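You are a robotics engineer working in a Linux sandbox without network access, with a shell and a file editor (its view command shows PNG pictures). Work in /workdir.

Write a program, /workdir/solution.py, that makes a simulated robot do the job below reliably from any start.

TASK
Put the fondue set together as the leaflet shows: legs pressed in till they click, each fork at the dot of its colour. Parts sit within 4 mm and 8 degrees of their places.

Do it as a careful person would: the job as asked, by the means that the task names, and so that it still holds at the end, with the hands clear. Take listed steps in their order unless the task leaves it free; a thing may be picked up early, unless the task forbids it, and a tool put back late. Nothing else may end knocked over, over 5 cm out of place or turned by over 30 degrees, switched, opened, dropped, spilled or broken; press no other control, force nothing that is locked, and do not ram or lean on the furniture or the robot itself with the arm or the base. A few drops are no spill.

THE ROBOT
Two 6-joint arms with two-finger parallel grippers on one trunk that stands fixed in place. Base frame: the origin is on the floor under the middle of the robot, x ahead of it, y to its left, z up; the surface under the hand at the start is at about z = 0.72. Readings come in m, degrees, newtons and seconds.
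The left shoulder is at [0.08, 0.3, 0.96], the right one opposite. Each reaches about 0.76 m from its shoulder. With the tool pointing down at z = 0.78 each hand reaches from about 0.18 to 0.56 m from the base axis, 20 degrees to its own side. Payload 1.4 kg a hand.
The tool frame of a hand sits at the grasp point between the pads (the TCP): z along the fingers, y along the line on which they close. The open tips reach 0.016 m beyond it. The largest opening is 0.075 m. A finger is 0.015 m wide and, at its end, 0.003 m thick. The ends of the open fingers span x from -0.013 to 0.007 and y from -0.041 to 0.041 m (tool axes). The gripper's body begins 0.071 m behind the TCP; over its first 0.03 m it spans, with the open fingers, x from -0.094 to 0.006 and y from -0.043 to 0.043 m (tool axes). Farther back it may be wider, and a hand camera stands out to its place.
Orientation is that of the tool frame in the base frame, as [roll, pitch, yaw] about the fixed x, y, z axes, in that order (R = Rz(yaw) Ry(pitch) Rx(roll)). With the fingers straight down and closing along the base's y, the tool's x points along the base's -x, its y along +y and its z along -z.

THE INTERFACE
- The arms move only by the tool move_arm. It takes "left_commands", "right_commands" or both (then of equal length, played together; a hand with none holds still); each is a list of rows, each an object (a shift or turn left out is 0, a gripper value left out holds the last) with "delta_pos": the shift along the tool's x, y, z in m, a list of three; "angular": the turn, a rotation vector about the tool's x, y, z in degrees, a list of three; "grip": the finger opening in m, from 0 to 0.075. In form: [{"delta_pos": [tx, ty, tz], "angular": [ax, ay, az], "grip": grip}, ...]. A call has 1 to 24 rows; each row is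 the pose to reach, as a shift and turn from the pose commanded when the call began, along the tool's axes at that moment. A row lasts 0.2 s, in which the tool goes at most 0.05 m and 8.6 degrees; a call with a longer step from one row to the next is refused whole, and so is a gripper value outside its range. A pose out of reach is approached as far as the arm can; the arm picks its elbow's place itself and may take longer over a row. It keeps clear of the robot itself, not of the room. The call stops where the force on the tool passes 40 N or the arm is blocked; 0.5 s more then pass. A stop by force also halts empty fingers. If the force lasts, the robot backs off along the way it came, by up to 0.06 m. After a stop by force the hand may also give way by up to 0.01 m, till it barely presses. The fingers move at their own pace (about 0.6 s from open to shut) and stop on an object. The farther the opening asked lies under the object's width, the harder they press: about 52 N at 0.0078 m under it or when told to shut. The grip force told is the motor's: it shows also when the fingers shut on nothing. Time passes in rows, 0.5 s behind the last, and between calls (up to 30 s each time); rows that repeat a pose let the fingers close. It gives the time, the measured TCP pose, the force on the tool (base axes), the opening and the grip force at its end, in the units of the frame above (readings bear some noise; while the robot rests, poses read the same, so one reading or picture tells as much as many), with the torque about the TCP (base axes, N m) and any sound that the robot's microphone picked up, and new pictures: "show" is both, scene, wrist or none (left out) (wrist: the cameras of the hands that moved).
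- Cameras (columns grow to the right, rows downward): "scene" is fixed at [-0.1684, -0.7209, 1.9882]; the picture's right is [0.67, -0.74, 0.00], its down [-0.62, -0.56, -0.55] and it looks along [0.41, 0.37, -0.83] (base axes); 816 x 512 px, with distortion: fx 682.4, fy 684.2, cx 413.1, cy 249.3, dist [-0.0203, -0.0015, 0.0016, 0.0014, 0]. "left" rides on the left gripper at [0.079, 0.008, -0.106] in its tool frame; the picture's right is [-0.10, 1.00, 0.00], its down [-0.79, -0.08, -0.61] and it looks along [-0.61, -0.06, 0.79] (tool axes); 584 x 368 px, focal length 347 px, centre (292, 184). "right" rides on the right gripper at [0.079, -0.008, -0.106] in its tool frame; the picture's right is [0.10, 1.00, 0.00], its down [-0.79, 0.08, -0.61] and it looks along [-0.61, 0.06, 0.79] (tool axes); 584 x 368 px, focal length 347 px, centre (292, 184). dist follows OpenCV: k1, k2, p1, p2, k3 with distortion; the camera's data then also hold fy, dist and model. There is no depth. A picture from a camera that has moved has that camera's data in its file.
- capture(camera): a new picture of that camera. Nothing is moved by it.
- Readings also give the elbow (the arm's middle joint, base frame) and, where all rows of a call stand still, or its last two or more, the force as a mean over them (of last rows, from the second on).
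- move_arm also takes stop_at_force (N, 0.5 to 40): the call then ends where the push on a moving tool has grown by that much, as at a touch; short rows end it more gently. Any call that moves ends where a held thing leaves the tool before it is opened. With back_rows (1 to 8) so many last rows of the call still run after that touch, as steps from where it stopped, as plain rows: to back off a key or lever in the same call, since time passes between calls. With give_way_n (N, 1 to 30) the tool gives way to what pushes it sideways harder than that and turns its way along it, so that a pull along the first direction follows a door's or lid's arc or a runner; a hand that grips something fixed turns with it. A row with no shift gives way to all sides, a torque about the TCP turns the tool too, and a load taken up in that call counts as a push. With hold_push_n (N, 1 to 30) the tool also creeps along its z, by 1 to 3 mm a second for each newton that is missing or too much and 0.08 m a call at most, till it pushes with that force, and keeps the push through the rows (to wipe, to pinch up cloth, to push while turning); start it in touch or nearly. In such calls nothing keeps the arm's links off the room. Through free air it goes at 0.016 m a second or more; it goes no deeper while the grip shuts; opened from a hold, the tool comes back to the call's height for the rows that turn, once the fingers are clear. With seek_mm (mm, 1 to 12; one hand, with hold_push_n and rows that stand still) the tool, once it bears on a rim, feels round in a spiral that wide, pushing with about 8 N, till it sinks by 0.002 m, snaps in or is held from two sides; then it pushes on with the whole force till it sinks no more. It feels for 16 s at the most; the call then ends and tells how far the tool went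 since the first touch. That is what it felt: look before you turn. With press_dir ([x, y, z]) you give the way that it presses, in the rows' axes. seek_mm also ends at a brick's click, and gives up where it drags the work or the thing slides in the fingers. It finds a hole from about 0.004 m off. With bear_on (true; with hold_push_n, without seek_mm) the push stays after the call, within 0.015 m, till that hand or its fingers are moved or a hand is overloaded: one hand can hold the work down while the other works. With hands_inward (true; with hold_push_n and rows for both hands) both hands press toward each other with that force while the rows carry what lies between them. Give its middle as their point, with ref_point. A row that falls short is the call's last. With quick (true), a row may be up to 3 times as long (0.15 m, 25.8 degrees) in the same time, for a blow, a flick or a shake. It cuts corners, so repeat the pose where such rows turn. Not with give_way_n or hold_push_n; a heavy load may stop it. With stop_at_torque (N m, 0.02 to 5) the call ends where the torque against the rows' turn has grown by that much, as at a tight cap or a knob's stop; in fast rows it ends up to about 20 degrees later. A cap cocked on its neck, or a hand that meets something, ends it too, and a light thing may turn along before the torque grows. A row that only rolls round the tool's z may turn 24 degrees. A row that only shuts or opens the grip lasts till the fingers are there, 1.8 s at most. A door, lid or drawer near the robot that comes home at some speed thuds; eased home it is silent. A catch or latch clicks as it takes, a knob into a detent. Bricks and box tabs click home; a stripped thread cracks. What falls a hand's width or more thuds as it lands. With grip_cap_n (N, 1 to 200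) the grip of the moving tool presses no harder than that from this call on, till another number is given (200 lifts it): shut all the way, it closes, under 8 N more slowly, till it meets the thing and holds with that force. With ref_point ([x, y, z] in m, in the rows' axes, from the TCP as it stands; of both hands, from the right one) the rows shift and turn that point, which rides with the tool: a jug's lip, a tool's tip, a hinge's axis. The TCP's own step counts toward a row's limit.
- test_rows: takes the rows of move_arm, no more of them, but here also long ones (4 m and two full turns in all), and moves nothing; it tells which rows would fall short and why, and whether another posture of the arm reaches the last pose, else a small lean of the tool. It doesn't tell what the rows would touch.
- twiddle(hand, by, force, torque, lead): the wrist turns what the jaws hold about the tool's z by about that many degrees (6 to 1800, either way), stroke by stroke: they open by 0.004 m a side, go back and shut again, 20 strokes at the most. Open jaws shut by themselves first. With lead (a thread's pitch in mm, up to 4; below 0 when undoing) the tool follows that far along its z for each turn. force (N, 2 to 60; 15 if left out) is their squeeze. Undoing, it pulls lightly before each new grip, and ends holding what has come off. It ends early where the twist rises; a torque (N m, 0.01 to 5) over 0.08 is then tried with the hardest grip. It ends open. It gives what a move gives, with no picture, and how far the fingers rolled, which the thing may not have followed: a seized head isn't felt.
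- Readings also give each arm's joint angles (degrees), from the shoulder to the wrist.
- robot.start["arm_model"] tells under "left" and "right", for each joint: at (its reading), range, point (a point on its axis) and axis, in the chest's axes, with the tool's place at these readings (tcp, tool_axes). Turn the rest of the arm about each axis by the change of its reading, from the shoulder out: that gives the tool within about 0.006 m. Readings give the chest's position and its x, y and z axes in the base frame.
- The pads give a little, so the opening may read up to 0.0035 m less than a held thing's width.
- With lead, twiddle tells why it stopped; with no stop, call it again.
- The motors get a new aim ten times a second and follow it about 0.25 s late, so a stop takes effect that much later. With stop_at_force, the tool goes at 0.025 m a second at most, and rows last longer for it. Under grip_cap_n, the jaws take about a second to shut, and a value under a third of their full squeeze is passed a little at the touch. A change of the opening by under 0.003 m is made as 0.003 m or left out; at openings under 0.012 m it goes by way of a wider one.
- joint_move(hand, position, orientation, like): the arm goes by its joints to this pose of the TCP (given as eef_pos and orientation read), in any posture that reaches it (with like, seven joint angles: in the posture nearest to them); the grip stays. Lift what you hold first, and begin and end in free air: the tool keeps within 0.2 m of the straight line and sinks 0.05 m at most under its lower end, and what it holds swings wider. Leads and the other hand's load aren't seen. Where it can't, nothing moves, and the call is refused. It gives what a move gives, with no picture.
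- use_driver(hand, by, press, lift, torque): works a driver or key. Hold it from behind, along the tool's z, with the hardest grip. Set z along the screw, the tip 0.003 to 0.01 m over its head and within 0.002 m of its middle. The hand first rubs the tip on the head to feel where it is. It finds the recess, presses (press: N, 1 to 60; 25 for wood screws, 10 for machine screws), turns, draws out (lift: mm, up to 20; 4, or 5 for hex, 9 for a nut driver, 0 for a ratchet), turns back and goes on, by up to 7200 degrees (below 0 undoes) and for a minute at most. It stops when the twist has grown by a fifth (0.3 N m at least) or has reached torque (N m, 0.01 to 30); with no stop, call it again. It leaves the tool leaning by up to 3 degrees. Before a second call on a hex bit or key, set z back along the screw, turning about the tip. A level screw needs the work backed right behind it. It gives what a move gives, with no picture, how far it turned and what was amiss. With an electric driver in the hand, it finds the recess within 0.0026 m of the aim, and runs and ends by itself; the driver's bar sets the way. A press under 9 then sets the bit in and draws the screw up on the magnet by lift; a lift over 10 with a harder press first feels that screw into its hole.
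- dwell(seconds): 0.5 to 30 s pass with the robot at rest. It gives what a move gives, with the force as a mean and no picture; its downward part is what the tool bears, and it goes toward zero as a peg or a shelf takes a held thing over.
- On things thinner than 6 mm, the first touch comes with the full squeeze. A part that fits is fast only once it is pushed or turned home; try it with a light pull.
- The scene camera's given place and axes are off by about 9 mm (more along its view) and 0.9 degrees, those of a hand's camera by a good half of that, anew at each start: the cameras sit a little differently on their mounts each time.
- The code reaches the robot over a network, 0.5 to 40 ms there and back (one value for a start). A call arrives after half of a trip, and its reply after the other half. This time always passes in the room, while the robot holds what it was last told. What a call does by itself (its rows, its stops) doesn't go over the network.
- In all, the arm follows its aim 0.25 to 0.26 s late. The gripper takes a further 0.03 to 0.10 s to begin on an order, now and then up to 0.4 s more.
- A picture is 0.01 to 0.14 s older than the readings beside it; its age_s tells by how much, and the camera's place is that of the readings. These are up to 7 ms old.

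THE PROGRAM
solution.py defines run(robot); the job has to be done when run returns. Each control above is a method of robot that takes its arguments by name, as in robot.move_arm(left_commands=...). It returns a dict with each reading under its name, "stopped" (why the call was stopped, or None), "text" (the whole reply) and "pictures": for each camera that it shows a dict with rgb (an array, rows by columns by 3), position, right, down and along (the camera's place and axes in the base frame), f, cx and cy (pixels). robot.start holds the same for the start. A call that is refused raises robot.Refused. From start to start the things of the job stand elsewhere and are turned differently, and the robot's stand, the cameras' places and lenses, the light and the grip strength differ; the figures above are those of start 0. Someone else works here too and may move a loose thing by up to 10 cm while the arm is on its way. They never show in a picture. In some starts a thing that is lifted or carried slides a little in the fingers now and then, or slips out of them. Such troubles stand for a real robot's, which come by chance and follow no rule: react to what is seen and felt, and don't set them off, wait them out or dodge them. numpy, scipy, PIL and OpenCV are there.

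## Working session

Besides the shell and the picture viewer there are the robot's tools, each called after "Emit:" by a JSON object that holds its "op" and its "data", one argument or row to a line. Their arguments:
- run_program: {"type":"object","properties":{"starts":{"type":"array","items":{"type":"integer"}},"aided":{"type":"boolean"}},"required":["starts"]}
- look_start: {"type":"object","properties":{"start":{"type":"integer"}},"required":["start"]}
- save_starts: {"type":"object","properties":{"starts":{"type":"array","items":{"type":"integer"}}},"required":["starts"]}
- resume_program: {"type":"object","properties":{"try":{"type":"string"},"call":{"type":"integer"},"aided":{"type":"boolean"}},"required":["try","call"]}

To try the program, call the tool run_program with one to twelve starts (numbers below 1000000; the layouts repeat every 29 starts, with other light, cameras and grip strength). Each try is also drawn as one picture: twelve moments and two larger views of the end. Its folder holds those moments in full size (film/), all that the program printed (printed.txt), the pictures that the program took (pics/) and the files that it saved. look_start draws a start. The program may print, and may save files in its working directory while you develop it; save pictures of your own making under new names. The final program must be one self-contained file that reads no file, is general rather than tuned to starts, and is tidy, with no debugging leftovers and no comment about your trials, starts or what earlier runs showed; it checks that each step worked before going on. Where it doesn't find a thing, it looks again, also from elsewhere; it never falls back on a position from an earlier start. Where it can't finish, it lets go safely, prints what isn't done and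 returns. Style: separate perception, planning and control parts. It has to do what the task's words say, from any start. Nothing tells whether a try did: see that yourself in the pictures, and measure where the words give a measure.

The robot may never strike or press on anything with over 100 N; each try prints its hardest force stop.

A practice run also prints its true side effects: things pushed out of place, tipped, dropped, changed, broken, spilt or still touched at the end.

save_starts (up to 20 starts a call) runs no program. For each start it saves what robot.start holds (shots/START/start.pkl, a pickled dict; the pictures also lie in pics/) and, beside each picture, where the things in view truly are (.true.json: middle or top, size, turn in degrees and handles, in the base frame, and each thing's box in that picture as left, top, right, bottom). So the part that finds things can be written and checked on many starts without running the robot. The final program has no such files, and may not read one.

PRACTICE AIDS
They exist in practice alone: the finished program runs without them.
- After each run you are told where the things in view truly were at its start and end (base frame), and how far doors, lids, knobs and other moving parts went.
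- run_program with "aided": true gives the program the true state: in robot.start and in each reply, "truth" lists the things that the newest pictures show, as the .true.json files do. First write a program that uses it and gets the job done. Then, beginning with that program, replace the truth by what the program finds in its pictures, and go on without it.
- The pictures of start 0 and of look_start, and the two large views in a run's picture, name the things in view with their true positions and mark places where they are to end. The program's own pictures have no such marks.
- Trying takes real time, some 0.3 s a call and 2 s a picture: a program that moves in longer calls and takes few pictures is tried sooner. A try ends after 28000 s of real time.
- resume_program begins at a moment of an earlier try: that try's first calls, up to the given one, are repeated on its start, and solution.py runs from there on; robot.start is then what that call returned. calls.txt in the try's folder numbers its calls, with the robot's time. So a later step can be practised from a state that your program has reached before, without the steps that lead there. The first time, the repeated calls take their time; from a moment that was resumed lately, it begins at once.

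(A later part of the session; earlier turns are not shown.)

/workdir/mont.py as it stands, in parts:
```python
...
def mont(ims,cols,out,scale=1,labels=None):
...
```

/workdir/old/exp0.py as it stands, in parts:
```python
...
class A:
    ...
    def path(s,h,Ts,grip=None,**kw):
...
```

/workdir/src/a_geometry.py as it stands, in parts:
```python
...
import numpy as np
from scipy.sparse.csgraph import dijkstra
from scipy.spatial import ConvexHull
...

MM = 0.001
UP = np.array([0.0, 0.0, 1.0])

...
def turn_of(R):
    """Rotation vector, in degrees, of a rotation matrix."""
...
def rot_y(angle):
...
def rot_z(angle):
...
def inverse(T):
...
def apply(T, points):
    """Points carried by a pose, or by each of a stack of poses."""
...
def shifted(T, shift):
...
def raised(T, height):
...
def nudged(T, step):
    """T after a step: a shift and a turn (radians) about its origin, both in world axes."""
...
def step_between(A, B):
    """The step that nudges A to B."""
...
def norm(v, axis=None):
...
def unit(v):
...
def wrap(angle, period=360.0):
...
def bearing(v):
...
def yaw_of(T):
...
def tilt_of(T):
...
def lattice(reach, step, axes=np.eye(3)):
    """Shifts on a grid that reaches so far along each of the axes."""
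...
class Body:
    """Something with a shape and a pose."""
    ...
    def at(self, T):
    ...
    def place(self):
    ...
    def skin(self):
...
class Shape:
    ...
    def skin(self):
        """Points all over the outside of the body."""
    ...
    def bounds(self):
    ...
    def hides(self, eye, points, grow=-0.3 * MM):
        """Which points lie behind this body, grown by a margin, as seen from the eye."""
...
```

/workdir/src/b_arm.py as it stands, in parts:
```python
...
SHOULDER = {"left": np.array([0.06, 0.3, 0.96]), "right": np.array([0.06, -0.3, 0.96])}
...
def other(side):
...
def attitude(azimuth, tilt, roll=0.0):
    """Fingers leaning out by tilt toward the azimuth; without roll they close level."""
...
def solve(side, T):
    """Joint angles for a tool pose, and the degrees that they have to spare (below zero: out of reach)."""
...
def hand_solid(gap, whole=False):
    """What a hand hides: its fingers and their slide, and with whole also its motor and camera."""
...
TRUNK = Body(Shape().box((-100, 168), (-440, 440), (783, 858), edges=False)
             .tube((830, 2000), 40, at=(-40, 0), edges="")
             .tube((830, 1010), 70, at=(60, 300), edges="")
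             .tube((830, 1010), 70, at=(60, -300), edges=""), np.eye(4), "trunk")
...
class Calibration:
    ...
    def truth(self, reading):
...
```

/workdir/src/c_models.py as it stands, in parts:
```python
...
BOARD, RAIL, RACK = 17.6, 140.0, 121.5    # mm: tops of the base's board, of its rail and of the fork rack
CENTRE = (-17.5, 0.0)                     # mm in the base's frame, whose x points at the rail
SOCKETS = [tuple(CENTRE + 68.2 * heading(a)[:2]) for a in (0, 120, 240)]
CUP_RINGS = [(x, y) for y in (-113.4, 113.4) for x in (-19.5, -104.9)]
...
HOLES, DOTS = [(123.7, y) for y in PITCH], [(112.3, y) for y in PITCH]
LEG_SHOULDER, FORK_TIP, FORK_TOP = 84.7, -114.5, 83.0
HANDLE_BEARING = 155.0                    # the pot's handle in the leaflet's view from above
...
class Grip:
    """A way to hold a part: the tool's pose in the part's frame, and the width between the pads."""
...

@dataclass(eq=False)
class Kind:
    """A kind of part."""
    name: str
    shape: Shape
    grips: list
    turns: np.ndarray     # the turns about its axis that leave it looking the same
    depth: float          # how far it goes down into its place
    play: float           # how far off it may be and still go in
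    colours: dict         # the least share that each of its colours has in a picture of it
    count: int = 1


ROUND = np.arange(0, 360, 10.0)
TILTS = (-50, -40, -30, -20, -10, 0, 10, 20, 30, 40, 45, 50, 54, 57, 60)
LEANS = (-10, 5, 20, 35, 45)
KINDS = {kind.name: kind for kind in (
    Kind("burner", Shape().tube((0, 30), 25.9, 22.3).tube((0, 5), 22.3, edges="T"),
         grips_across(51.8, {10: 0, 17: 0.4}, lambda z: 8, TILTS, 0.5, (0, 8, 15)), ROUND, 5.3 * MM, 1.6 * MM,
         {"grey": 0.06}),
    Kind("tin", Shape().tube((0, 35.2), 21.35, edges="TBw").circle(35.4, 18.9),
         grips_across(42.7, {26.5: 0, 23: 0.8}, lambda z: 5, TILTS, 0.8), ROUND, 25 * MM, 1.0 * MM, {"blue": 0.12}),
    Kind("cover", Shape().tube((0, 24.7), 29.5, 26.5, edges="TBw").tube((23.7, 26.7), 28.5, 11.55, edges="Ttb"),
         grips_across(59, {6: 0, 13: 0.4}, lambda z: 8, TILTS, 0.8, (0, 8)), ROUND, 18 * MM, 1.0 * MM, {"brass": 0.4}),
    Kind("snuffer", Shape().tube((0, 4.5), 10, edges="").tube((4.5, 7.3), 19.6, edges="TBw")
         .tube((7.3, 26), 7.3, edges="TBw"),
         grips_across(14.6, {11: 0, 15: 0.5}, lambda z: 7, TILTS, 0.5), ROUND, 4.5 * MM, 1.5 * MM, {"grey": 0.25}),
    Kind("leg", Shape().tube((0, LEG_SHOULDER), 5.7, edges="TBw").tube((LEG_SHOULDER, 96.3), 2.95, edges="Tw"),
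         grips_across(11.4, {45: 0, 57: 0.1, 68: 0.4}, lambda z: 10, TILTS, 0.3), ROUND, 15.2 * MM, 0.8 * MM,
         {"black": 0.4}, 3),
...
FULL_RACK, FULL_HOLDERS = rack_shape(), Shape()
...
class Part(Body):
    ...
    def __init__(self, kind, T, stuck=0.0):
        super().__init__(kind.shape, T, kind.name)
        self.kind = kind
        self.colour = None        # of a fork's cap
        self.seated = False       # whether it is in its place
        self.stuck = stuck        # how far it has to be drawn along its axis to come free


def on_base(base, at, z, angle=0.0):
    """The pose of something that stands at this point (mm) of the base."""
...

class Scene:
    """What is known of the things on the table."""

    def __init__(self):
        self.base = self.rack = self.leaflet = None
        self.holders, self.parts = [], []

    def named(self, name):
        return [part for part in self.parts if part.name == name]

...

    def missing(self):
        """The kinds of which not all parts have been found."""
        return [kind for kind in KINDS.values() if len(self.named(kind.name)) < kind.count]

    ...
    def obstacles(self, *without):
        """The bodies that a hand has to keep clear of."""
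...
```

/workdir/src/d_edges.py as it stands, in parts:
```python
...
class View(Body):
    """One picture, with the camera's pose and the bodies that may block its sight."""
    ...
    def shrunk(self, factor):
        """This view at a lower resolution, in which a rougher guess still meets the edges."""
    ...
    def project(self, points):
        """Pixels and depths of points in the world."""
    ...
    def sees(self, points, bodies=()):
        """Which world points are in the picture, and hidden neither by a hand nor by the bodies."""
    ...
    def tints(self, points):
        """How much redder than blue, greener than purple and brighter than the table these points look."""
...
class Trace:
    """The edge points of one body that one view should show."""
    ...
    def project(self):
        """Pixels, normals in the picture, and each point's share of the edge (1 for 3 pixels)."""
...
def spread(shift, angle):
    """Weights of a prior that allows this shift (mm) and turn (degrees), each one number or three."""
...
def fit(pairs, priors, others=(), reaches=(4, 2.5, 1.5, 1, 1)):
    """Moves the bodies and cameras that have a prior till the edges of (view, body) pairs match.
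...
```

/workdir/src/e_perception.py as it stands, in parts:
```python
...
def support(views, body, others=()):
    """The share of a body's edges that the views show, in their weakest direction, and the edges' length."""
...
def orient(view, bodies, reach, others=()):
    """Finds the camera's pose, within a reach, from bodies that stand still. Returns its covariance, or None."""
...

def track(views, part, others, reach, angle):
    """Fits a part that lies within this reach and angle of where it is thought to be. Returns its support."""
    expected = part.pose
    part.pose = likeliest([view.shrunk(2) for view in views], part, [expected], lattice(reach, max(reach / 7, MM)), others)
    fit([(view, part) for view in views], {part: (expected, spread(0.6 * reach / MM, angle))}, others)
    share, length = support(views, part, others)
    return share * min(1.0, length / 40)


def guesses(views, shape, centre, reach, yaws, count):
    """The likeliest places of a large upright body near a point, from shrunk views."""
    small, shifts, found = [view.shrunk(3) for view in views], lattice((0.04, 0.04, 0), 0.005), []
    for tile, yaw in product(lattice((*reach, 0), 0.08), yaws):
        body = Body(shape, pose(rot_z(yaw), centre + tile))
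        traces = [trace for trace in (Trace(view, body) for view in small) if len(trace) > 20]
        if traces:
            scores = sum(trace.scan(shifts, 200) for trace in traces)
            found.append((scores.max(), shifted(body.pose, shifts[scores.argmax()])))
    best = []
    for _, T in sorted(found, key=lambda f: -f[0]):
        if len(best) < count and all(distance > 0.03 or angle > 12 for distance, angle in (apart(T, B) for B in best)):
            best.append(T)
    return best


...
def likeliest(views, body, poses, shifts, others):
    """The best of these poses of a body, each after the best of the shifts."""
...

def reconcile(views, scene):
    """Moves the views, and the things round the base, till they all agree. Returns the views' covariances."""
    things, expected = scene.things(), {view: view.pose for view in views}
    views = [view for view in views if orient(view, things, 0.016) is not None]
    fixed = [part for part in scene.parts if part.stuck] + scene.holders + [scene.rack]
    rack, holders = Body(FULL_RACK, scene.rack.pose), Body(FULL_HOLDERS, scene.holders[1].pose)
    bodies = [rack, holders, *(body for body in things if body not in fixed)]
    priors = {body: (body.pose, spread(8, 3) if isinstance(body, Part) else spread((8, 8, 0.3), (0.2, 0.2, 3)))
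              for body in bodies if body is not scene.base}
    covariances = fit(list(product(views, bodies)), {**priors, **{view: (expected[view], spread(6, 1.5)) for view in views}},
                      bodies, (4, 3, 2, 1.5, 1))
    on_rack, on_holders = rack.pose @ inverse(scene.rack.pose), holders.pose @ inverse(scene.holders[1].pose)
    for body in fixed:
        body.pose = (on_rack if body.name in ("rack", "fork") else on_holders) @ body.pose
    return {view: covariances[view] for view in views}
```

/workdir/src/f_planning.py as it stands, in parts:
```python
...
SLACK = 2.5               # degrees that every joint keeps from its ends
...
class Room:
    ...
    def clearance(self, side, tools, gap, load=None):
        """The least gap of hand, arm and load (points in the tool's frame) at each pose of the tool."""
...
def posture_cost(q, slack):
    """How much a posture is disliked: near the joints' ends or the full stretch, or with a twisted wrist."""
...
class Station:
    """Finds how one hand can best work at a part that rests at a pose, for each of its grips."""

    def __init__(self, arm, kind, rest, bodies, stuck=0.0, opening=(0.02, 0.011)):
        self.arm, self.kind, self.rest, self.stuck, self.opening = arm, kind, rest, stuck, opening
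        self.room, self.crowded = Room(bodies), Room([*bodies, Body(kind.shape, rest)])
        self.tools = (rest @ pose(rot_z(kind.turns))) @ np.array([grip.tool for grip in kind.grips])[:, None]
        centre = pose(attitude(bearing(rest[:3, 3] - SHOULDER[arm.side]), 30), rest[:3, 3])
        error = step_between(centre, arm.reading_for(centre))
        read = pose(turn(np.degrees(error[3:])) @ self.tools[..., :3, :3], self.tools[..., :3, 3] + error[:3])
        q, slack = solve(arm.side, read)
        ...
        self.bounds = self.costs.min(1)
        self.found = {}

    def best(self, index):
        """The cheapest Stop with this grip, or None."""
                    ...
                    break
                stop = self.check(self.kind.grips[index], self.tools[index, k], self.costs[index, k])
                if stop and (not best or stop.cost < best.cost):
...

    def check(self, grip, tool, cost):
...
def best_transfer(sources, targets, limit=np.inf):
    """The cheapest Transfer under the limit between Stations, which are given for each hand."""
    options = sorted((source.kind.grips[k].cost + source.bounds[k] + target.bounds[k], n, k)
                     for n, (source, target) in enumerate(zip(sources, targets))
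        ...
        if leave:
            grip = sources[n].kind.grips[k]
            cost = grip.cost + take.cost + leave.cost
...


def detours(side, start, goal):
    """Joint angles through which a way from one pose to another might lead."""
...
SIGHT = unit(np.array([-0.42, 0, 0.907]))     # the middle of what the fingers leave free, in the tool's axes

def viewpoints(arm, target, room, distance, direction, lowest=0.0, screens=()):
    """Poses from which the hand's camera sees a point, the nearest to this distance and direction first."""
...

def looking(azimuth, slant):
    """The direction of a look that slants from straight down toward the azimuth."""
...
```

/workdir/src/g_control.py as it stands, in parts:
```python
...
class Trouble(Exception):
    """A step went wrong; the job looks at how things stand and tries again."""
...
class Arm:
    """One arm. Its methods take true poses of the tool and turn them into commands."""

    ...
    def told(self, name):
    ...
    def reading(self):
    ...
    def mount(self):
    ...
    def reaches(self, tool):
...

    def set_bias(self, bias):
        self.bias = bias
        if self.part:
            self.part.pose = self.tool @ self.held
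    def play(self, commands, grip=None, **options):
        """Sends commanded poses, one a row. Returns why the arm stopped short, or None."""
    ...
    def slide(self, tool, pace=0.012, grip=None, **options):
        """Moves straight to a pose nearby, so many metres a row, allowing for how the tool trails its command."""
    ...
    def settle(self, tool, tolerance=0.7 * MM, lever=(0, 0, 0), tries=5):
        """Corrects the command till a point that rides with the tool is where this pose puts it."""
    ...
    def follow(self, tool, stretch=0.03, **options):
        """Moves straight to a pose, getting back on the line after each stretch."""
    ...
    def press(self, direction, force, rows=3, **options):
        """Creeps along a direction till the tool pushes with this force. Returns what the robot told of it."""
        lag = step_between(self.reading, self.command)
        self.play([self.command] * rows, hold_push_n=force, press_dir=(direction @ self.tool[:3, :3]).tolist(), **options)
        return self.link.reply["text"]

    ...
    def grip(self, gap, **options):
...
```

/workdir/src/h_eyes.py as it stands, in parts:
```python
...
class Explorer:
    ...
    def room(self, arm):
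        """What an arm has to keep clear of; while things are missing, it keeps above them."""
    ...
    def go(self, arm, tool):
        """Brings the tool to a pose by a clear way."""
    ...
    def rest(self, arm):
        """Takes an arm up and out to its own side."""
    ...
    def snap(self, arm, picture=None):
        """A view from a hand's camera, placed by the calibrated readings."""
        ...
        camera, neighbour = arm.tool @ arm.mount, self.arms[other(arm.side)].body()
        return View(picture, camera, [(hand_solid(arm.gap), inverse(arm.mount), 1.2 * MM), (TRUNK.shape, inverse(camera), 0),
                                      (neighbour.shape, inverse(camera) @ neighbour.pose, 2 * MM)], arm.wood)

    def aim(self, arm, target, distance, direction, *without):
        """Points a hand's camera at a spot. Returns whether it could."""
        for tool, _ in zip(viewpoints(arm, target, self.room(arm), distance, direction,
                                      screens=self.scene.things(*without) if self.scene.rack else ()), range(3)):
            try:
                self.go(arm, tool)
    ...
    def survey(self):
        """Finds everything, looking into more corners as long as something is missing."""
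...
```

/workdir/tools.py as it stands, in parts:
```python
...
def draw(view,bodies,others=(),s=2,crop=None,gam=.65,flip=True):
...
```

```bash
cd /workdir && python3 - <<'E'
import re
def sub(f,a,b,n=1):
    s=open(f).read();assert a in s,(f,a);open(f,'w').write(s.replace(a,b,n))
# perception
s=open('src/e_perception.py').read()
s=s[:s.index('def reconcile(')].rstrip()+'\n'
a=s.index('def track(');b=s.index('def guesses(')
s=s[:a]+'''def track(views, part, others, reach, angle, poses=()):
    """Fits a part that lies within a reach and an angle of its last pose, or near one of some others.

    Returns the share of its edges that show; None if the views could hardly show any.
    """
    expected = part.pose
    if sum(Trace(view, part, others).project()[2].sum() for view in views) < 20:
        return None
    part.pose = likeliest([view.shrunk(2) for view in views], part, [expected, *poses],
                          lattice(reach, np.maximum(np.divide(reach, 7), MM)), others)
    fit([(view, part) for view in views], {part: (expected, spread(0.5 * np.divide(reach, MM), angle))}, others, (3, 2, 1.5, 1))
    return support(views, part, others)[0]


'''+s[b:]
s+='''

def tint_of(view, points, others):
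    """The colour that a view shows at these points, as one tint, or None."""
    seen = view.sees(points, others)
    return np.median(view.tints(points[seen]), axis=0) if seen.sum() >= 4 else None


def cap_tint(view, fork, others):
    toward = unit(apply(inverse(fork.pose), view.place) * (1, 1, 0))
    points = [rot_z(angle) @ toward * 7 + UP * z for angle in (-30, -10, 10, 30) for z in (70, 73, 76, 79)]
    return tint_of(view, apply(fork.pose, np.array(points) * MM), others)


def dot_tint(view, base, dot, others):
    return tint_of(view, apply(on_base(base, dot, RAIL + 0.5), lattice((0.002, 0.002, 0), MM)), others)


def match_colours(caps, dots):
    """For each dot, the number of the cap that has its colour."""
    caps, dots = (np.subtract(tints, np.mean(tints, axis=0)) * (1, 1.5, 0.6) for tints in (caps, dots))
    return linear_sum_assignment(((dots[:, None] - caps) ** 2).sum(2))[1]
'''
open('src/e_perception.py','w').write(s)
sub('src/a_geometry.py','from scipy.sparse','from scipy.optimize import linear_sum_assignment\nfrom scipy.sparse')
sub('src/a_geometry.py','MM = 0.001\n','from devhooks import log, shot, checkpoint  # dev\nMM = 0.001\n')
# models
sub('src/c_models.py','''        self.colour = None        # of a fork's cap
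        self.seated = False       # whether it is in its place
''','''        self.seat = None          # where it sits, once it is in its place
        self.tint = None          # of a fork's cap
''')
sub('src/c_models.py','''class Scene:
''','''@dataclass(eq=False)
class Seat:
    """The place of one part: on the base or on another part, at a point (mm) and a turn in the base's axes."""
    kind: Kind
    base: Body
    bearer: Body
    at: tuple
    angle: float = 0.0
    wants: Part = None    # the part that belongs here, where not any of its kind will do

    @property
    def pose(self):
        return pose(self.base.pose[:3, :3], self.bearer.place) @ pose(rot_z(self.angle), np.multiply(self.at, MM))


STEPS = {"burner": (None, [(*CENTRE, BOARD)]),
         "tin": ("burner", [(0, 0, 5)]),
         "cover": ("burner", [(0, 0, 16.5)]),
         "snuffer": ("cover", [(0, 0, 22.2)]),
         "leg": (None, [(*at, BOARD) for at in SOCKETS]),
         "cup": (None, [(*at, BOARD) for at in CUP_RINGS]),
         "fork": (None, [(*at, RAIL) for at in HOLES]),
         "ring": (None, [(*CENTRE, BOARD + LEG_SHOULDER)]),
         "pot": ("ring", [(0, 0, 6.3)]),
         "guard": ("pot", [(0, 0, 72.5)])}      # the leaflet's steps: what each kind of part sits on, and where


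class Scene:
''')
sub('src/c_models.py','''    def missing(self):''','''    def seats(self, name):
        """The places for the parts of one kind."""
        bearer, points = STEPS[name]
        return [Seat(KINDS[name], self.base, self.named(bearer)[0] if bearer else self.base, point,
                     HANDLE_BEARING * (name == "pot")) for point in points]

    def assembly(self):
        return [self.base, *(part for part in self.parts if part.seat)]

    def missing(self):''')
# planning
sub('src/f_planning.py','''stuck=0.0, opening=(0.02, 0.011)):
        self.arm, self.kind, self.rest, self.stuck, self.opening = arm, kind, rest, stuck, opening
''','''stuck=0.0, opening=(0.02, 0.011), grips=None):
        self.arm, self.kind, self.rest, self.stuck, self.opening = arm, kind, rest, stuck, opening
        self.grips = grips or kind.grips
''')
sub('src/f_planning.py','for grip in kind.grips])[:, None]','for grip in self.grips])[:, None]')
sub('src/f_planning.py','self.check(self.kind.grips[index]','self.check(self.grips[index]')
sub('src/f_planning.py','source.kind.grips[k].cost','source.grips[k].cost')
sub('src/f_planning.py','sources[n].kind.grips[k]','sources[n].grips[k]')
s=open('src/f_planning.py').read()
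a=s.index('def viewpoints(');b=s.index('def looking(')
s=s[:a]+'''def viewpoints(arm, points, room, distance, direction, screens=()):
    """Poses from which the hand's camera sees most of some points, about from this distance and in this direction."""
    side, target = arm.side, points.mean(0)
    out = bearing(target - SHOULDER[side])
    swing, tilt, far = np.array(list(product(range(-70, 71, 10), range(-30, 71, 10), (0.85, 1, 1.2, 1.45, 1.8)))).T
    R = attitude(out + swing, tilt)
    cameras = target - R @ SIGHT * (distance * far)[:, None]
    tools = pose(R, cameras - R @ arm.mount[:3, 3])
    q, slack = solve(side, tools)
    costs = posture_cost(q, np.maximum(slack, 0)) + 12 * np.log(far) ** 2 + 12 * (1 - R @ SIGHT @ unit(direction))
    found = []
    for k in np.argsort(costs):
        if len(found) >= 3 and costs[k] > sorted(found)[2][0]:
            break
        if slack[k] > SLACK + 3 and room.clearance(side, tools[k:k + 1], arm.gap)[0] > 0.02 and arm.reaches(tools[k]):
            hidden = np.zeros(len(points), bool)
            for body in screens:
                back = inverse(body.pose)
                hidden |= body.shape.hides(apply(back, cameras[k]), apply(back, points))
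            if not hidden.all():
                found.append((costs[k] + 8 * hidden.mean(), k))
    return [tools[k] for _, k in sorted(found)[:3]]


'''+s[b:]
open('src/f_planning.py','w').write(s)
sub('src/h_eyes.py','''        """Points a hand's camera at a spot. Returns whether it could."""
        for tool, _ in zip(viewpoints(arm, target, self.room(arm), distance, direction,
                                      screens=self.scene.things(*without) if self.scene.rack else ()), range(3)):
''','''        """Points a hand's camera at a spot, or at some points. Returns whether it could."""
        screens = [*self.scene.things(*without), self.arms[other(arm.side)].body()] if self.scene.rack else ()
        for tool in viewpoints(arm, np.atleast_2d(target), self.room(arm), distance, direction, screens):
''')
sub('src/h_eyes.py','''        return View(picture, camera, [(hand_solid(arm.gap), inverse(arm.mount), 1.2 * MM), (TRUNK.shape, inverse(camera), 0),
                                      (neighbour.shape, inverse(camera) @ neighbour.pose, 2 * MM)], arm.wood)
''','''        view = View(picture, camera, [(hand_solid(arm.gap), inverse(arm.mount), 1.2 * MM), (TRUNK.shape, inverse(camera), 0),
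                                      (neighbour.shape, inverse(camera) @ neighbour.pose, 2 * MM)], arm.wood)
        view.tag = (self.robot.count, arm.side)  # dev
        return view
''')
E
cat > src/devhooks.py <<'E'
import os,pickle,time,io,copy
import numpy as np
STATE={'job':None,'n':0}
def fmt(x):
    if isinstance(x,np.ndarray): return np.array2string(x,precision=1,suppress_small=True,separator=',',floatmode='fixed').replace(' ','')
    if isinstance(x,(float,np.floating)): return f'{x:.2f}'
    return str(x)
def log(*a):
    j=STATE['job']
    if j is None: print(*map(fmt,a));return
    with open('log.txt','a') as f: print(f'[{j.robot.count}]',*map(fmt,a),file=f)
def shapes():
    import c_models as M
    d={'kind:'+n:k for n,k in M.KINDS.items()};d.update({'shape:'+n:k.shape for n,k in M.KINDS.items()})
    d.update({'g:'+n:v for n,v in vars(M).items() if isinstance(v,M.Shape)});return d
def dump(obj,f,robot=None):
    ids={id(v):k for k,v in shapes().items()}
    if robot is not None: ids[id(robot)]='robot'
    class P(pickle.Pickler):
        def persistent_id(s,o): return ids.get(id(o))
    with open(f,'wb') as h: P(h).dump(obj)
def load(f,robot=None):
    d=shapes();d['robot']=robot
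    class U(pickle.Unpickler):
        def persistent_load(s,k): return d[k]
    return U(open(f,'rb')).load()
def shot(name,views,bodies,others=()):
    "keeps what a measurement saw, without the pixels"
    j=STATE['job']
    if j is None: return
    vs=[copy.copy(v) for v in views]
    for v in vs: v.rgb=None;v.kept={}
    os.makedirs('shots',exist_ok=True);STATE['n']+=1
    dump((vs,list(bodies),list(others)),f'shots/{j.robot.count:04d}_{name}.pkl')
def checkpoint(name):
    j=STATE['job']
    if j is None: return
    j.link.reply=j.robot.dwell(seconds=.5);dump((j,j.robot.count),f'ck_{j.robot.count}.pkl',j.robot);log('CHECKPOINT',name,'cpu',round(time.process_time()),'t',round(j.link.reply['t']))
    import devcfg
    if getattr(devcfg,'STOP',None)==name: raise SystemExit
class Counted:
    def __init__(s,robot): s.r=robot;s.count=0;s.start=robot.start;s.Refused=robot.Refused
    def __getattr__(s,n):
        f=getattr(s.r,n)
        def g(*a,**k):
            s.count+=1;r=f(*a,**k)
            if n!='capture':
                with open('raw.txt','a') as h: print(s.count,n,{x:y for x,y in k.items() if 'commands' not in x},[(x[:1],len(y)) for x,y in k.items() if 'commands' in x],r.get('stopped'),'|',r.get('text','').replace('\n',' ; '),file=h)
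            return r
        return g
E
cat > devsolution.py <<'E'
import os;os.environ['OMP_NUM_THREADS']='1';os.environ['OPENBLAS_NUM_THREADS']='1'
import sys,shutil;sys.dont_write_bytecode=True
shutil.copytree('/workdir/src','src',dirs_exist_ok=True);sys.path.insert(0,os.path.abspath('src'))
from j_job import *
import devhooks,devcfg,traceback
cv2.setNumThreads(1)
def run(robot):
    robot=devhooks.Counted(robot)
    if devcfg.RESUME:
        job,robot.count=devhooks.load(devcfg.RESUME,robot);job.link.reply=robot.start
    else: job=Job(robot)
    devhooks.STATE['job']=job
    try: job.run()
    except SystemExit: pass
    except Exception: print(traceback.format_exc()[-900:])
E
cp devsolution.py solution.py; printf 'RESUME=None\nSTOP=None\n' > src/devcfg.py
cat > src/i_hands.py <<'E'
from h_eyes import *

# =============================================================================
# Control: taking a part and setting it in its place
# =============================================================================

HOVER = 0.004             # how far over the lip of its place a part is lined up


class Lost(Trouble):
    """A part is not where it was thought to be."""

    def __init__(self, part, why):
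        super().__init__(why)
        self.part = part


class Worker(Explorer):
    """Handles one part at a time."""

    def look(self, arm, reach=0.006):
        """A view from a hand's camera. Where it shows the base, that corrects what is thought of the arm."""
        view = self.snap(arm)
        anchors = [body for body in self.scene.assembly() if body is not arm.part]
        if orient(view, anchors, reach, self.scene.things()) is not None:
            arm.set_bias(step_between(arm.calibration.truth(arm.reading), view.pose @ inverse(arm.mount)))
        return view

    def inspect(self, arm, part, reach):
        """Finds anew, with a hand's camera, a part that the hand is about to take."""
        view, before = self.look(arm), part.pose
        share = track([view], part, self.scene.things(), (reach, reach, 0.004), 8)
        log('inspect', part.name, share, 'moved', (part.place - before[:3, 3]) / MM, 'tilt', tilt_of(part.pose), 'bias', arm.bias[:3] / MM)  # dev
        shot('inspect', [view], [part, self.scene.base], self.scene.things())  # dev
        if share is not None and share < 0.4:
            part.pose = before
            raise Lost(part, f"the {part.name} is not where it was")

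    def fetch(self, part, transfer):
        """Takes a part and lifts it free."""
        arm, stop = self.arms[transfer.side], transfer.take
        hold = inverse(part.pose) @ stop.tool
        self.rest(self.arms[other(arm.side)])
        arm.grip(stop.gap)
        self.go(arm, shifted(stop.tool, stop.away))
        self.inspect(arm, part, 0.012)
        arm.slide(shifted(part.pose @ hold, stop.away))
        arm.follow(shifted(part.pose @ hold, unit(stop.away) * 0.008))
        self.inspect(arm, part, 0.004)
        arm.slide(part.pose @ hold)
        arm.settle(part.pose @ hold, MM, tries=2)
        log('at grip', (arm.tool[:3, 3] - (part.pose @ hold)[:3, 3]) / MM, arm.force)  # dev
        arm.grip(0)
        log('gap', arm.gap / MM, transfer.grip.width / MM, arm.told('grip_force'), arm.force)  # dev
        if not -0.0055 < arm.gap - transfer.grip.width < 0.003:
            arm.grip(stop.gap)
            arm.follow(shifted(arm.tool, stop.away))
            raise Lost(part, f"the fingers did not close on the {part.name}")
        arm.hold(part)
        part.seat, part.stuck = None, 0.0
        arm.follow(shifted(arm.tool, stop.lift))
        self.measure(arm, [self.snap(arm)])

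    def measure(self, arm, views, bearers=()):
        """Finds how the held part sits in the fingers, and where the parts that are to bear it stand."""
        part, things, before = arm.part, self.scene.things(), arm.held
        turned = [arm.tool @ pose(rot_y(angle)) @ arm.held for angle in (-12, -6, 6, 12)]
        expected = part.pose
        share = track(views, part, things, 0.006, 4, turned)
        if share is None or share < 0.35:
            part.pose = expected
        else:
            priors = {part: (expected, spread(3, 4)), **{body: (body.pose, spread((1, 1, 0.7), 0.7)) for body in bearers}}
            if len(views) > 1:
                priors.update({view: (view.pose, spread(1.5, 0.3)) for view in views})
            fit(list(product(views, {part, self.scene.base, *bearers})), priors, things, (1.5, 1, 1))
            arm.set_bias(step_between(arm.calibration.truth(arm.reading), views[0].pose @ inverse(arm.mount)), False)
            arm.hold(part)
        log('measure', len(views), share, 'slid', (arm.held - before)[:3, 3] / MM, turn_of(arm.held[:3, :3] @ before[:3, :3].T), 'bias', arm.bias[:3] / MM, 'gap', arm.gap / MM)  # dev
        shot('measure', views, [part, self.scene.base, *bearers], things)  # dev
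        return share

    def watch(self, eye, arm, seat, slant=50):
        """Points the free hand's camera at where the held part meets its place. Returns whether it could."""
        part = arm.part
        foot = part.skin[part.skin[:, 2] < part.skin[:, 2].min() + 0.008]
        foot = foot[::max(1, len(foot) // 12)]
        points = np.vstack([foot, foot - UP * 0.01])
        out = bearing(points.mean(0) - SHOULDER[eye.side])
        return self.aim(eye, points, 0.17 + 0.6 * np.ptp(foot[:, 0]), looking(out, slant), part, seat.bearer)

    def deliver(self, arm, seat, grip):
        """Sets the held part in its place, lets go and backs off."""
        part, eye, kind = arm.part, self.arms[other(arm.side)], seat.kind
        stop = seat_station(arm, seat, self.scene.obstacles(part), [Grip(inverse(arm.held), grip.width, 0)]).best(0)
        if not stop:
            raise Trouble(f"the {part.name} cannot be put in as it sits in the fingers")
        spin = inverse(seat.pose) @ stop.tool @ arm.held
        bearers = [body for body in self.scene.assembly()[1:] if body is seat.bearer or (kind.name, body.name) == ("ring", "leg")]

        def goal(height):
            return raised(seat.pose @ spin, height) @ inverse(arm.held)

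        def offset():
            return apply(part.pose, foot) - apply(seat.pose, foot)

        foot = UP * kind.shape.bounds[0, 2]
        self.go(arm, goal(kind.depth + HOVER + 0.008))
        watched = self.watch(eye, arm, seat)
        for n in range(4):
            views = [self.look(arm)] + ([self.look(eye)] if watched else [])
            if kind.name == "fork" and n == 0 and self.watch(eye, arm, seat, 85):
                views.append(self.look(eye))
            self.measure(arm, views, bearers)
            miss = offset()
            log('hover', miss / MM, 'tilt', tilt_of(part.pose))  # dev
            arm.settle(goal(kind.depth + HOVER), 0.4 * kind.play, apply(arm.held, foot))
            log('settled', offset() / MM, 'tilt', tilt_of(part.pose), arm.force)  # dev
            if n and norm(miss[:2]) < 0.002:
                break
        arm.press(-UP, 3)
        log('pressed', offset() / MM, 'tilt', tilt_of(part.pose), arm.force)  # dev
        if offset()[2] > kind.depth - 0.002:
            arm.press(-UP, 8, seek_mm=4)
            log('sought', offset() / MM, 'tilt', tilt_of(part.pose), arm.force)  # dev
        if kind.name == "fork":
            arm.press(-UP, 3)
            log('pressed', offset() / MM, 'tilt', tilt_of(part.pose), arm.force)  # dev
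        if kind.name == "leg":
            arm.press(-UP, 28, 8)
            log('clicked', offset() / MM, 'tilt', tilt_of(part.pose), arm.force)  # dev
        self.measure(arm, [self.look(arm)] + ([self.look(eye)] if watched else []), bearers)
        log('down', offset() / MM, 'tilt', tilt_of(part.pose))  # dev
        arm.hold(None)
        arm.grip(stop.gap)
        arm.follow(shifted(arm.tool, stop.away))
        views = [self.look(arm)] + ([self.look(eye)] if watched else [])
        share = track(views, part, self.scene.things(), 0.005, 4)
        log('PLACED', part.name, share, offset() / MM, 'tilt', tilt_of(part.pose), 'yaw', wrap(yaw_of(part.pose) - yaw_of(seat.pose)))  # dev
        shot('placed', views, [part, self.scene.base, *bearers], self.scene.things())  # dev
        part.seat = seat
E
cat > src/j_job.py <<'E'
from i_hands import *

# =============================================================================
# Control: the job, step by step
# =============================================================================


class Job(Worker):
    """Puts the set together."""

    def __init__(self, robot):
        super().__init__(robot)
        self.seats = {}

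    def read_colours(self, seats):
        """Gives each place in the rail the fork that has the colour of its dot."""
        arm, scene, forks = self.arms["right"], self.scene, self.scene.named("fork")
        self.rest(self.arms["left"])
        caps = np.array([apply(fork.pose, UP * 0.075) for fork in forks])
        self.aim(arm, caps, 0.27, looking(yaw_of(scene.rack.pose) - 60, 55), *forks)
        view = self.snap(arm)
        rack = Body(FULL_RACK, scene.rack.pose)
        orient(view, [rack], 0.008)
        caps = [cap_tint(view, fork, [b for b in scene.things() if b is not fork]) for fork in forks]
        shot('caps', [view], [rack])  # dev
        self.aim(arm, np.array([apply(on_base(scene.base, dot, RAIL + 1), (0, 0, 0)) for dot in DOTS]), 0.27,
                 looking(yaw_of(scene.base.pose), 45))
        view = self.look(arm)
        dots = [dot_tint(view, scene.base, dot, scene.things()) for dot in DOTS]
        shot('dots', [view], [scene.base])  # dev
        log('caps', np.array(caps) * 10, 'dots', np.array(dots) * 10)  # dev
        for seat, k in zip(seats, match_colours(caps, dots)):
            seat.wants = forks[k]
        log(match_colours(caps, dots))  # dev

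    def step(self, name):
        if name not in self.seats:
            seats = self.scene.seats(name)
            if name == "fork":
                self.read_colours(seats)
            self.seats[name] = sorted(seats, key=lambda seat: -seat.at[0] if name != "fork" else -seat.at[1])
        while True:
            seats = [seat for seat in self.seats[name] if all(part.seat is not seat for part in self.scene.parts)]
            if not seats:
                return
            part, transfer = next_transfer(list(self.arms.values()), self.scene, seats)
            if not transfer:
                raise Trouble(f"no way to bring the {name}")
            log('====', name, transfer.side, transfer.cost, 'from', part.place / MM, 'lean', 180 - tilt_of(transfer.take.tool), 'grip', transfer.grip.tool[:3, 3] / MM, 'open', transfer.take.gap / MM)  # dev
            self.fetch(part, transfer)
            self.deliver(self.arms[transfer.side], seats[0], transfer.grip)
            checkpoint(name)  # dev

    def run(self):
        if not self.scene.base:  # dev
            views = self.survey()
            shot('survey', views, self.scene.things())  # dev
            log('missing', [k.name for k in self.scene.missing()])  # dev
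            checkpoint('survey')  # dev
        for name in STEPS:
            self.step(name)
        for arm in self.arms.values():
            self.rest(arm)
E
python3 - <<'E'
def sub(f,a,b,n=1):
    s=open(f).read();assert a in s,(f,a);open(f,'w').write(s.replace(a,b,n))
sub('/workdir/src/f_planning.py','''def detours(''','''def seat_station(arm, seat, bodies, grips=None):
    return Station(arm, seat.kind, seat.pose, bodies, seat.kind.depth + 0.004, (0.014, 0.008), grips)


def next_transfer(arms, scene, seats):
    """The part for the first of these seats, chosen so that the others can follow, and its Transfer or None."""
    parts = [seats[0].wants] if seats[0].wants else [part for part in scene.named(seats[0].kind.name) if not part.seat]
    seats = seats[:len(parts)]
    sources = [[Station(arm, part.kind, part.pose, scene.obstacles(part), part.stuck) for arm in arms] for part in parts]
    transfers = []
    for n, seat in enumerate(seats):
        bodies = scene.obstacles(*parts) + [Body(seat.kind.shape, earlier.pose) for earlier in seats[:n]]
        targets = [seat_station(arm, seat, bodies) for arm in arms]
        transfers.append([best_transfer(source, targets) for source in sources])
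    k = linear_sum_assignment([[transfer.cost if transfer else 99 for transfer in row] for row in transfers])[1][0]
    return parts[k], transfers[0][k]


def detours(''')
sub('/workdir/src/g_control.py','''    def set_bias(self, bias):
        self.bias = bias
        if self.part:''','''    def set_bias(self, bias, carry=True):
        self.bias = bias
        if self.part and carry:''')
sub('/workdir/src/g_control.py','''        lag = step_between(self.reading, self.command)
        self.play([self.command] * rows, hold_push_n=force, press_dir=(direction @ self.tool[:3, :3]).tolist(), **options)
''','''        before = self.reading
        self.play([self.command] * rows, hold_push_n=force, press_dir=(direction @ self.tool[:3, :3]).tolist(), **options)
        self.command = nudged(self.command, step_between(before, self.reading))
''')
E
printf 'RESUME=None\nSTOP="snuffer"\n' > src/devcfg.py; cd src; python3 -c "import j_job"
```

```text
(no output)
```

```bash
cd /workdir && python3 - <<'E'
def sub(f,a,b,n=1):
    s=open(f).read();assert a in s,(f,a);open(f,'w').write(s.replace(a,b,n))
sub('/workdir/src/g_control.py','''        before = self.reading
        self.play([self.command] * rows, hold_push_n=force, press_dir=(direction @ self.tool[:3, :3]).tolist(), **options)
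        self.command = nudged(self.command, step_between(before, self.reading))
''','''        self.play([self.command] * rows, hold_push_n=force, press_dir=(direction @ self.tool[:3, :3]).tolist(), **options)
''')
sub('/workdir/src/g_control.py','''        lag = step_between(self.reading, self.command)
        for n, (a, b)''','''        self.command = pose(self.command[:3, :3], self.reading[:3, 3])
        lag = step_between(self.reading, self.command)
        for n, (a, b)''')
E
cat > show.py <<'E'
import os;os.environ['OMP_NUM_THREADS']='1'
import sys;sys.path.insert(0,'/workdir/src')
from j_job import *
from tools import draw,mont
import devhooks,glob
np.set_printoptions(precision=2,suppress=True,linewidth=170)
def pixels(d,v):
    n,side=v.tag;f=f'{d}/pics/{n:03d}_{side}.png'
    if not os.path.exists(f): f=f'{d}/pics/000_{side}.png' if n<2 else sorted(glob.glob(f'runs/*_start{d.split("start")[1]}/pics/{n:03d}_{side}.png'))[-1]
    v.rgb=np.ascontiguousarray(cv2.imread(f)[...,::-1])
def get(d,n):
    d=glob.glob(f'runs/{d}*')[0] if not d.startswith('runs') else d
    f=glob.glob(f'{d}/shots/{int(n):04d}_*.pkl')[0];V,B,O=devhooks.load(f)
    for v in V: pixels(d,v)
    return V,B,O,os.path.basename(f)[:-4]
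if __name__=='__main__':
    # show.py RUN zoom n1 n2 ...   (zoom 1 = whole picture)
    d=sys.argv[1];z=int(sys.argv[2]);ims=[];lab=[]
    for n in sys.argv[3:]:
        V,B,O,name=get(d,n)
        for v in V: ims.append(draw(v,B,O,z,(440,368) if z>1 else None));lab.append(name+v.tag[1][0])
    mont(ims,3 if z>1 else 2,'v/a.png',1,lab)
E
```

```text
(no output)
```

Emit:
{"op": "run_program", "data": {
  "starts": [17,2]
}}

```text
start 17: the program ran to its end; ended at 211 s after 103 calls; force stops 0; side effects: fondue fuel is still touched; picture: runs/011_start17/film.png
truly, at the start (base frame, m): fondue base middle [0.435, -0.11, 0.799], turned -90.0 degrees; fondue burner middle [0.608, -0.306, 0.744], turned 147.0 degrees; fuel tin middle [0.3, -0.31, 0.747], turned -90.0 degrees; burner cover middle [0.47, -0.31, 0.742], turned -90.0 degrees; flame snuffer middle [0.38, -0.31, 0.742], turned -90.0 degrees; pot ring middle [0.342, -0.425, 0.736], turned -90.0 degrees; fondue pot middle [0.403, 0.296, 0.767], turned 127.0 degrees; splash guard middle [0.52, -0.43, 0.741], turned -90.0 degrees; sauce cup middle [0.272, 0.091, 0.746], turned 165.0 degrees; sauce cup middle [0.365, 0.105, 0.746], turned 171.0 degrees; sauce cup middle [0.492, 0.129, 0.746], turned 179.0 degrees; sauce cup middle [0.667, -0.051, 0.737], turned -33.0 degrees; red fondue fork middle [0.413, -0.537, 0.835], turned -90.0 degrees; orange fondue fork middle [0.305, -0.537, 0.835], turned -90.0 degrees; yellow fondue fork middle [0.485, -0.537, 0.835], turned -90.0 degrees; green fondue fork middle [0.341, -0.537, 0.835], turned -90.0 degrees
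truly, at the end (base frame, m): fondue base middle [0.435, -0.11, 0.799], turned -90.0 degrees; fondue burner middle [0.418, -0.11, 0.762], turned -180.0 degrees; fuel tin middle [0.325, -0.298, 0.781], turned -57.0 degrees; burner cover middle [0.47, -0.31, 0.742], turned -90.0 degrees; flame snuffer middle [0.38, -0.31, 0.742], turned -90.0 degrees; pot ring middle [0.342, -0.425, 0.736], turned -90.0 degrees; fondue pot middle [0.403, 0.296, 0.767], turned 127.0 degrees; splash guard middle [0.52, -0.43, 0.741], turned -90.0 degrees; sauce cup middle [0.365, 0.105, 0.746], turned 171.0 degrees; sauce cup middle [0.492, 0.129, 0.746], turned 179.0 degrees; sauce cup middle [0.667, -0.051, 0.737], turned -33.0 degrees; red fondue fork middle [0.413, -0.537, 0.835], turned -90.0 degrees; orange fondue fork middle [0.305, -0.537, 0.835], turned -90.0 degrees; yellow fondue fork middle [0.485, -0.537, 0.835], turned -90.0 degrees; green fondue fork middle [0.341, -0.537, 0.835], turned -90.0 degrees; blue fondue fork middle [0.449, -0.537, 0.835], turned -90.0 degrees
p, **options)
           ~~~~~~~~~^^^^^^^^^^^^^^^^^^^^^^^^^^^^^^^^^^^^^^^^^^^^^^^^^^^^^^^^^^^^^^^^^^^^^^^^^^^
  File "/workdir/runs/011_start17/src/g_control.py", line 81, in play
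    rows = [{"delta_pos": step[:3, 3].tolist(), "angular": turn_of(step[:3, :3]).tolist()} for step in steps]
                                                           ~~~~~~~^^^^^^^^^^^^^^
  File "/workdir/runs/011_start17/src/a_geometry.py", line 30, in turn_of
    return Rotation.from_matrix(R).as_rotvec(degrees=True)
           ~~~~~~~~~~~~~~~~~~~~^^^
  File "scipy/spatial/transform/_rotation.pyx", line 1143, in scipy.spatial.transform._rotation.Rotation.from_matrix
ValueError: Non-positive determinant (left-handed or null coordinate frame) in rotation matrix 0: [[2.29541397e-45 5.01773657e-46 3.43628042e-45]
 [5.01773657e-46 1.09686882e-46 7.51165156e-46]
 [3.43628042e-45 7.51165156e-46 5.14418022e-45]].

start 2: the program ran to its end; ended at 114 s after 55 calls; force stops 0; side effects: fondue burner is still touched; picture: runs/011_start2/film.png
truly, at the start (base frame, m): fondue base middle [0.43, -0.106, 0.799], turned -89.0 degrees; fondue burner middle [0.625, -0.116, 0.741], turned -64.0 degrees; fuel tin middle [0.276, -0.304, 0.747], turned 138.0 degrees; burner cover middle [0.467, -0.306, 0.742], turned -89.0 degrees; flame snuffer middle [0.361, -0.297, 0.742], turned 100.0 degrees; pot ring middle [0.341, -0.422, 0.736], turned -89.0 degrees; fondue pot middle [0.34, 0.299, 0.767], turned 144.0 degrees; splash guard middle [0.518, -0.426, 0.741], turned -89.0 degrees; sauce cup middle [0.308, 0.09, 0.746], turned 85.0 degrees; sauce cup middle [0.409, 0.097, 0.746], turned -89.0 degrees; sauce cup middle [0.658, 0.084, 0.737], turned 120.0 degrees; sauce cup middle [0.697, 0.272, 0.737], turned -136.0 degrees; red fondue fork middle [0.412, -0.534, 0.835], turned -89.0 degrees; orange fondue fork middle [0.304, -0.535, 0.835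], turned -89.0 degrees; yellow fondue fork middle [0.484, -0.533, 0.835], turned -89.0 degrees; green fondue fork middle [0.34, -0.534, 0.835], turned -89.0 degrees
truly, at the end (base frame, m): fondue base middle [0.43, -0.106, 0.799], turned -89.0 degrees; fondue burner middle [0.633, -0.128, 0.743], turned -64.0 degrees; fuel tin middle [0.276, -0.304, 0.747], turned 138.0 degrees; burner cover middle [0.467, -0.306, 0.742], turned -89.0 degrees; flame snuffer middle [0.361, -0.297, 0.742], turned 100.0 degrees; pot ring middle [0.341, -0.422, 0.736], turned -89.0 degrees; fondue pot middle [0.34, 0.299, 0.767], turned 144.0 degrees; splash guard middle [0.518, -0.426, 0.741], turned -89.0 degrees; sauce cup middle [0.308, 0.09, 0.746], turned 85.0 degrees; sauce cup middle [0.409, 0.097, 0.746], turned -89.0 degrees; sauce cup middle [0.658, 0.084, 0.737], turned 120.0 degrees; sauce cup middle [0.697, 0.272, 0.737], turned -136.0 degrees; red fondue fork middle [0.412, -0.534, 0.835], turned -89.0 degrees; orange fondue fork middle [0.304, -0.535, 0.835], turned -89.0 degrees; yellow fondue fork middle [0.484, -0.533, 0.835], turned -89.0 degrees; green fondue fork middle [0.34, -0.534, 0.835], turned -89.0 degrees
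Traceback (most recent call last):
  File "solution.py", line 13, in run
    try: job.run()
         ~~~~~~~^^
  File "/workdir/runs/011_start2/src/j_job.py", line 61, in run
    self.step(name)
    ~~~~~~~~~^^^^^^
  File "/workdir/runs/011_start2/src/j_job.py", line 50, in step
    self.fetch(part, transfer)
    ~~~~~~~~~~^^^^^^^^^^^^^^^^
  File "/workdir/runs/011_start2/src/i_hands.py", line 49, in fetch
    self.inspect(arm, part, 0.004)
    ~~~~~~~~~~~~^^^^^^^^^^^^^^^^^^
  File "/workdir/runs/011_start2/src/i_hands.py", line 37, in inspect
    raise Lost(part, f"the {part.name} is not where it was")
i_hands.Lost: the burner is not where it was
```

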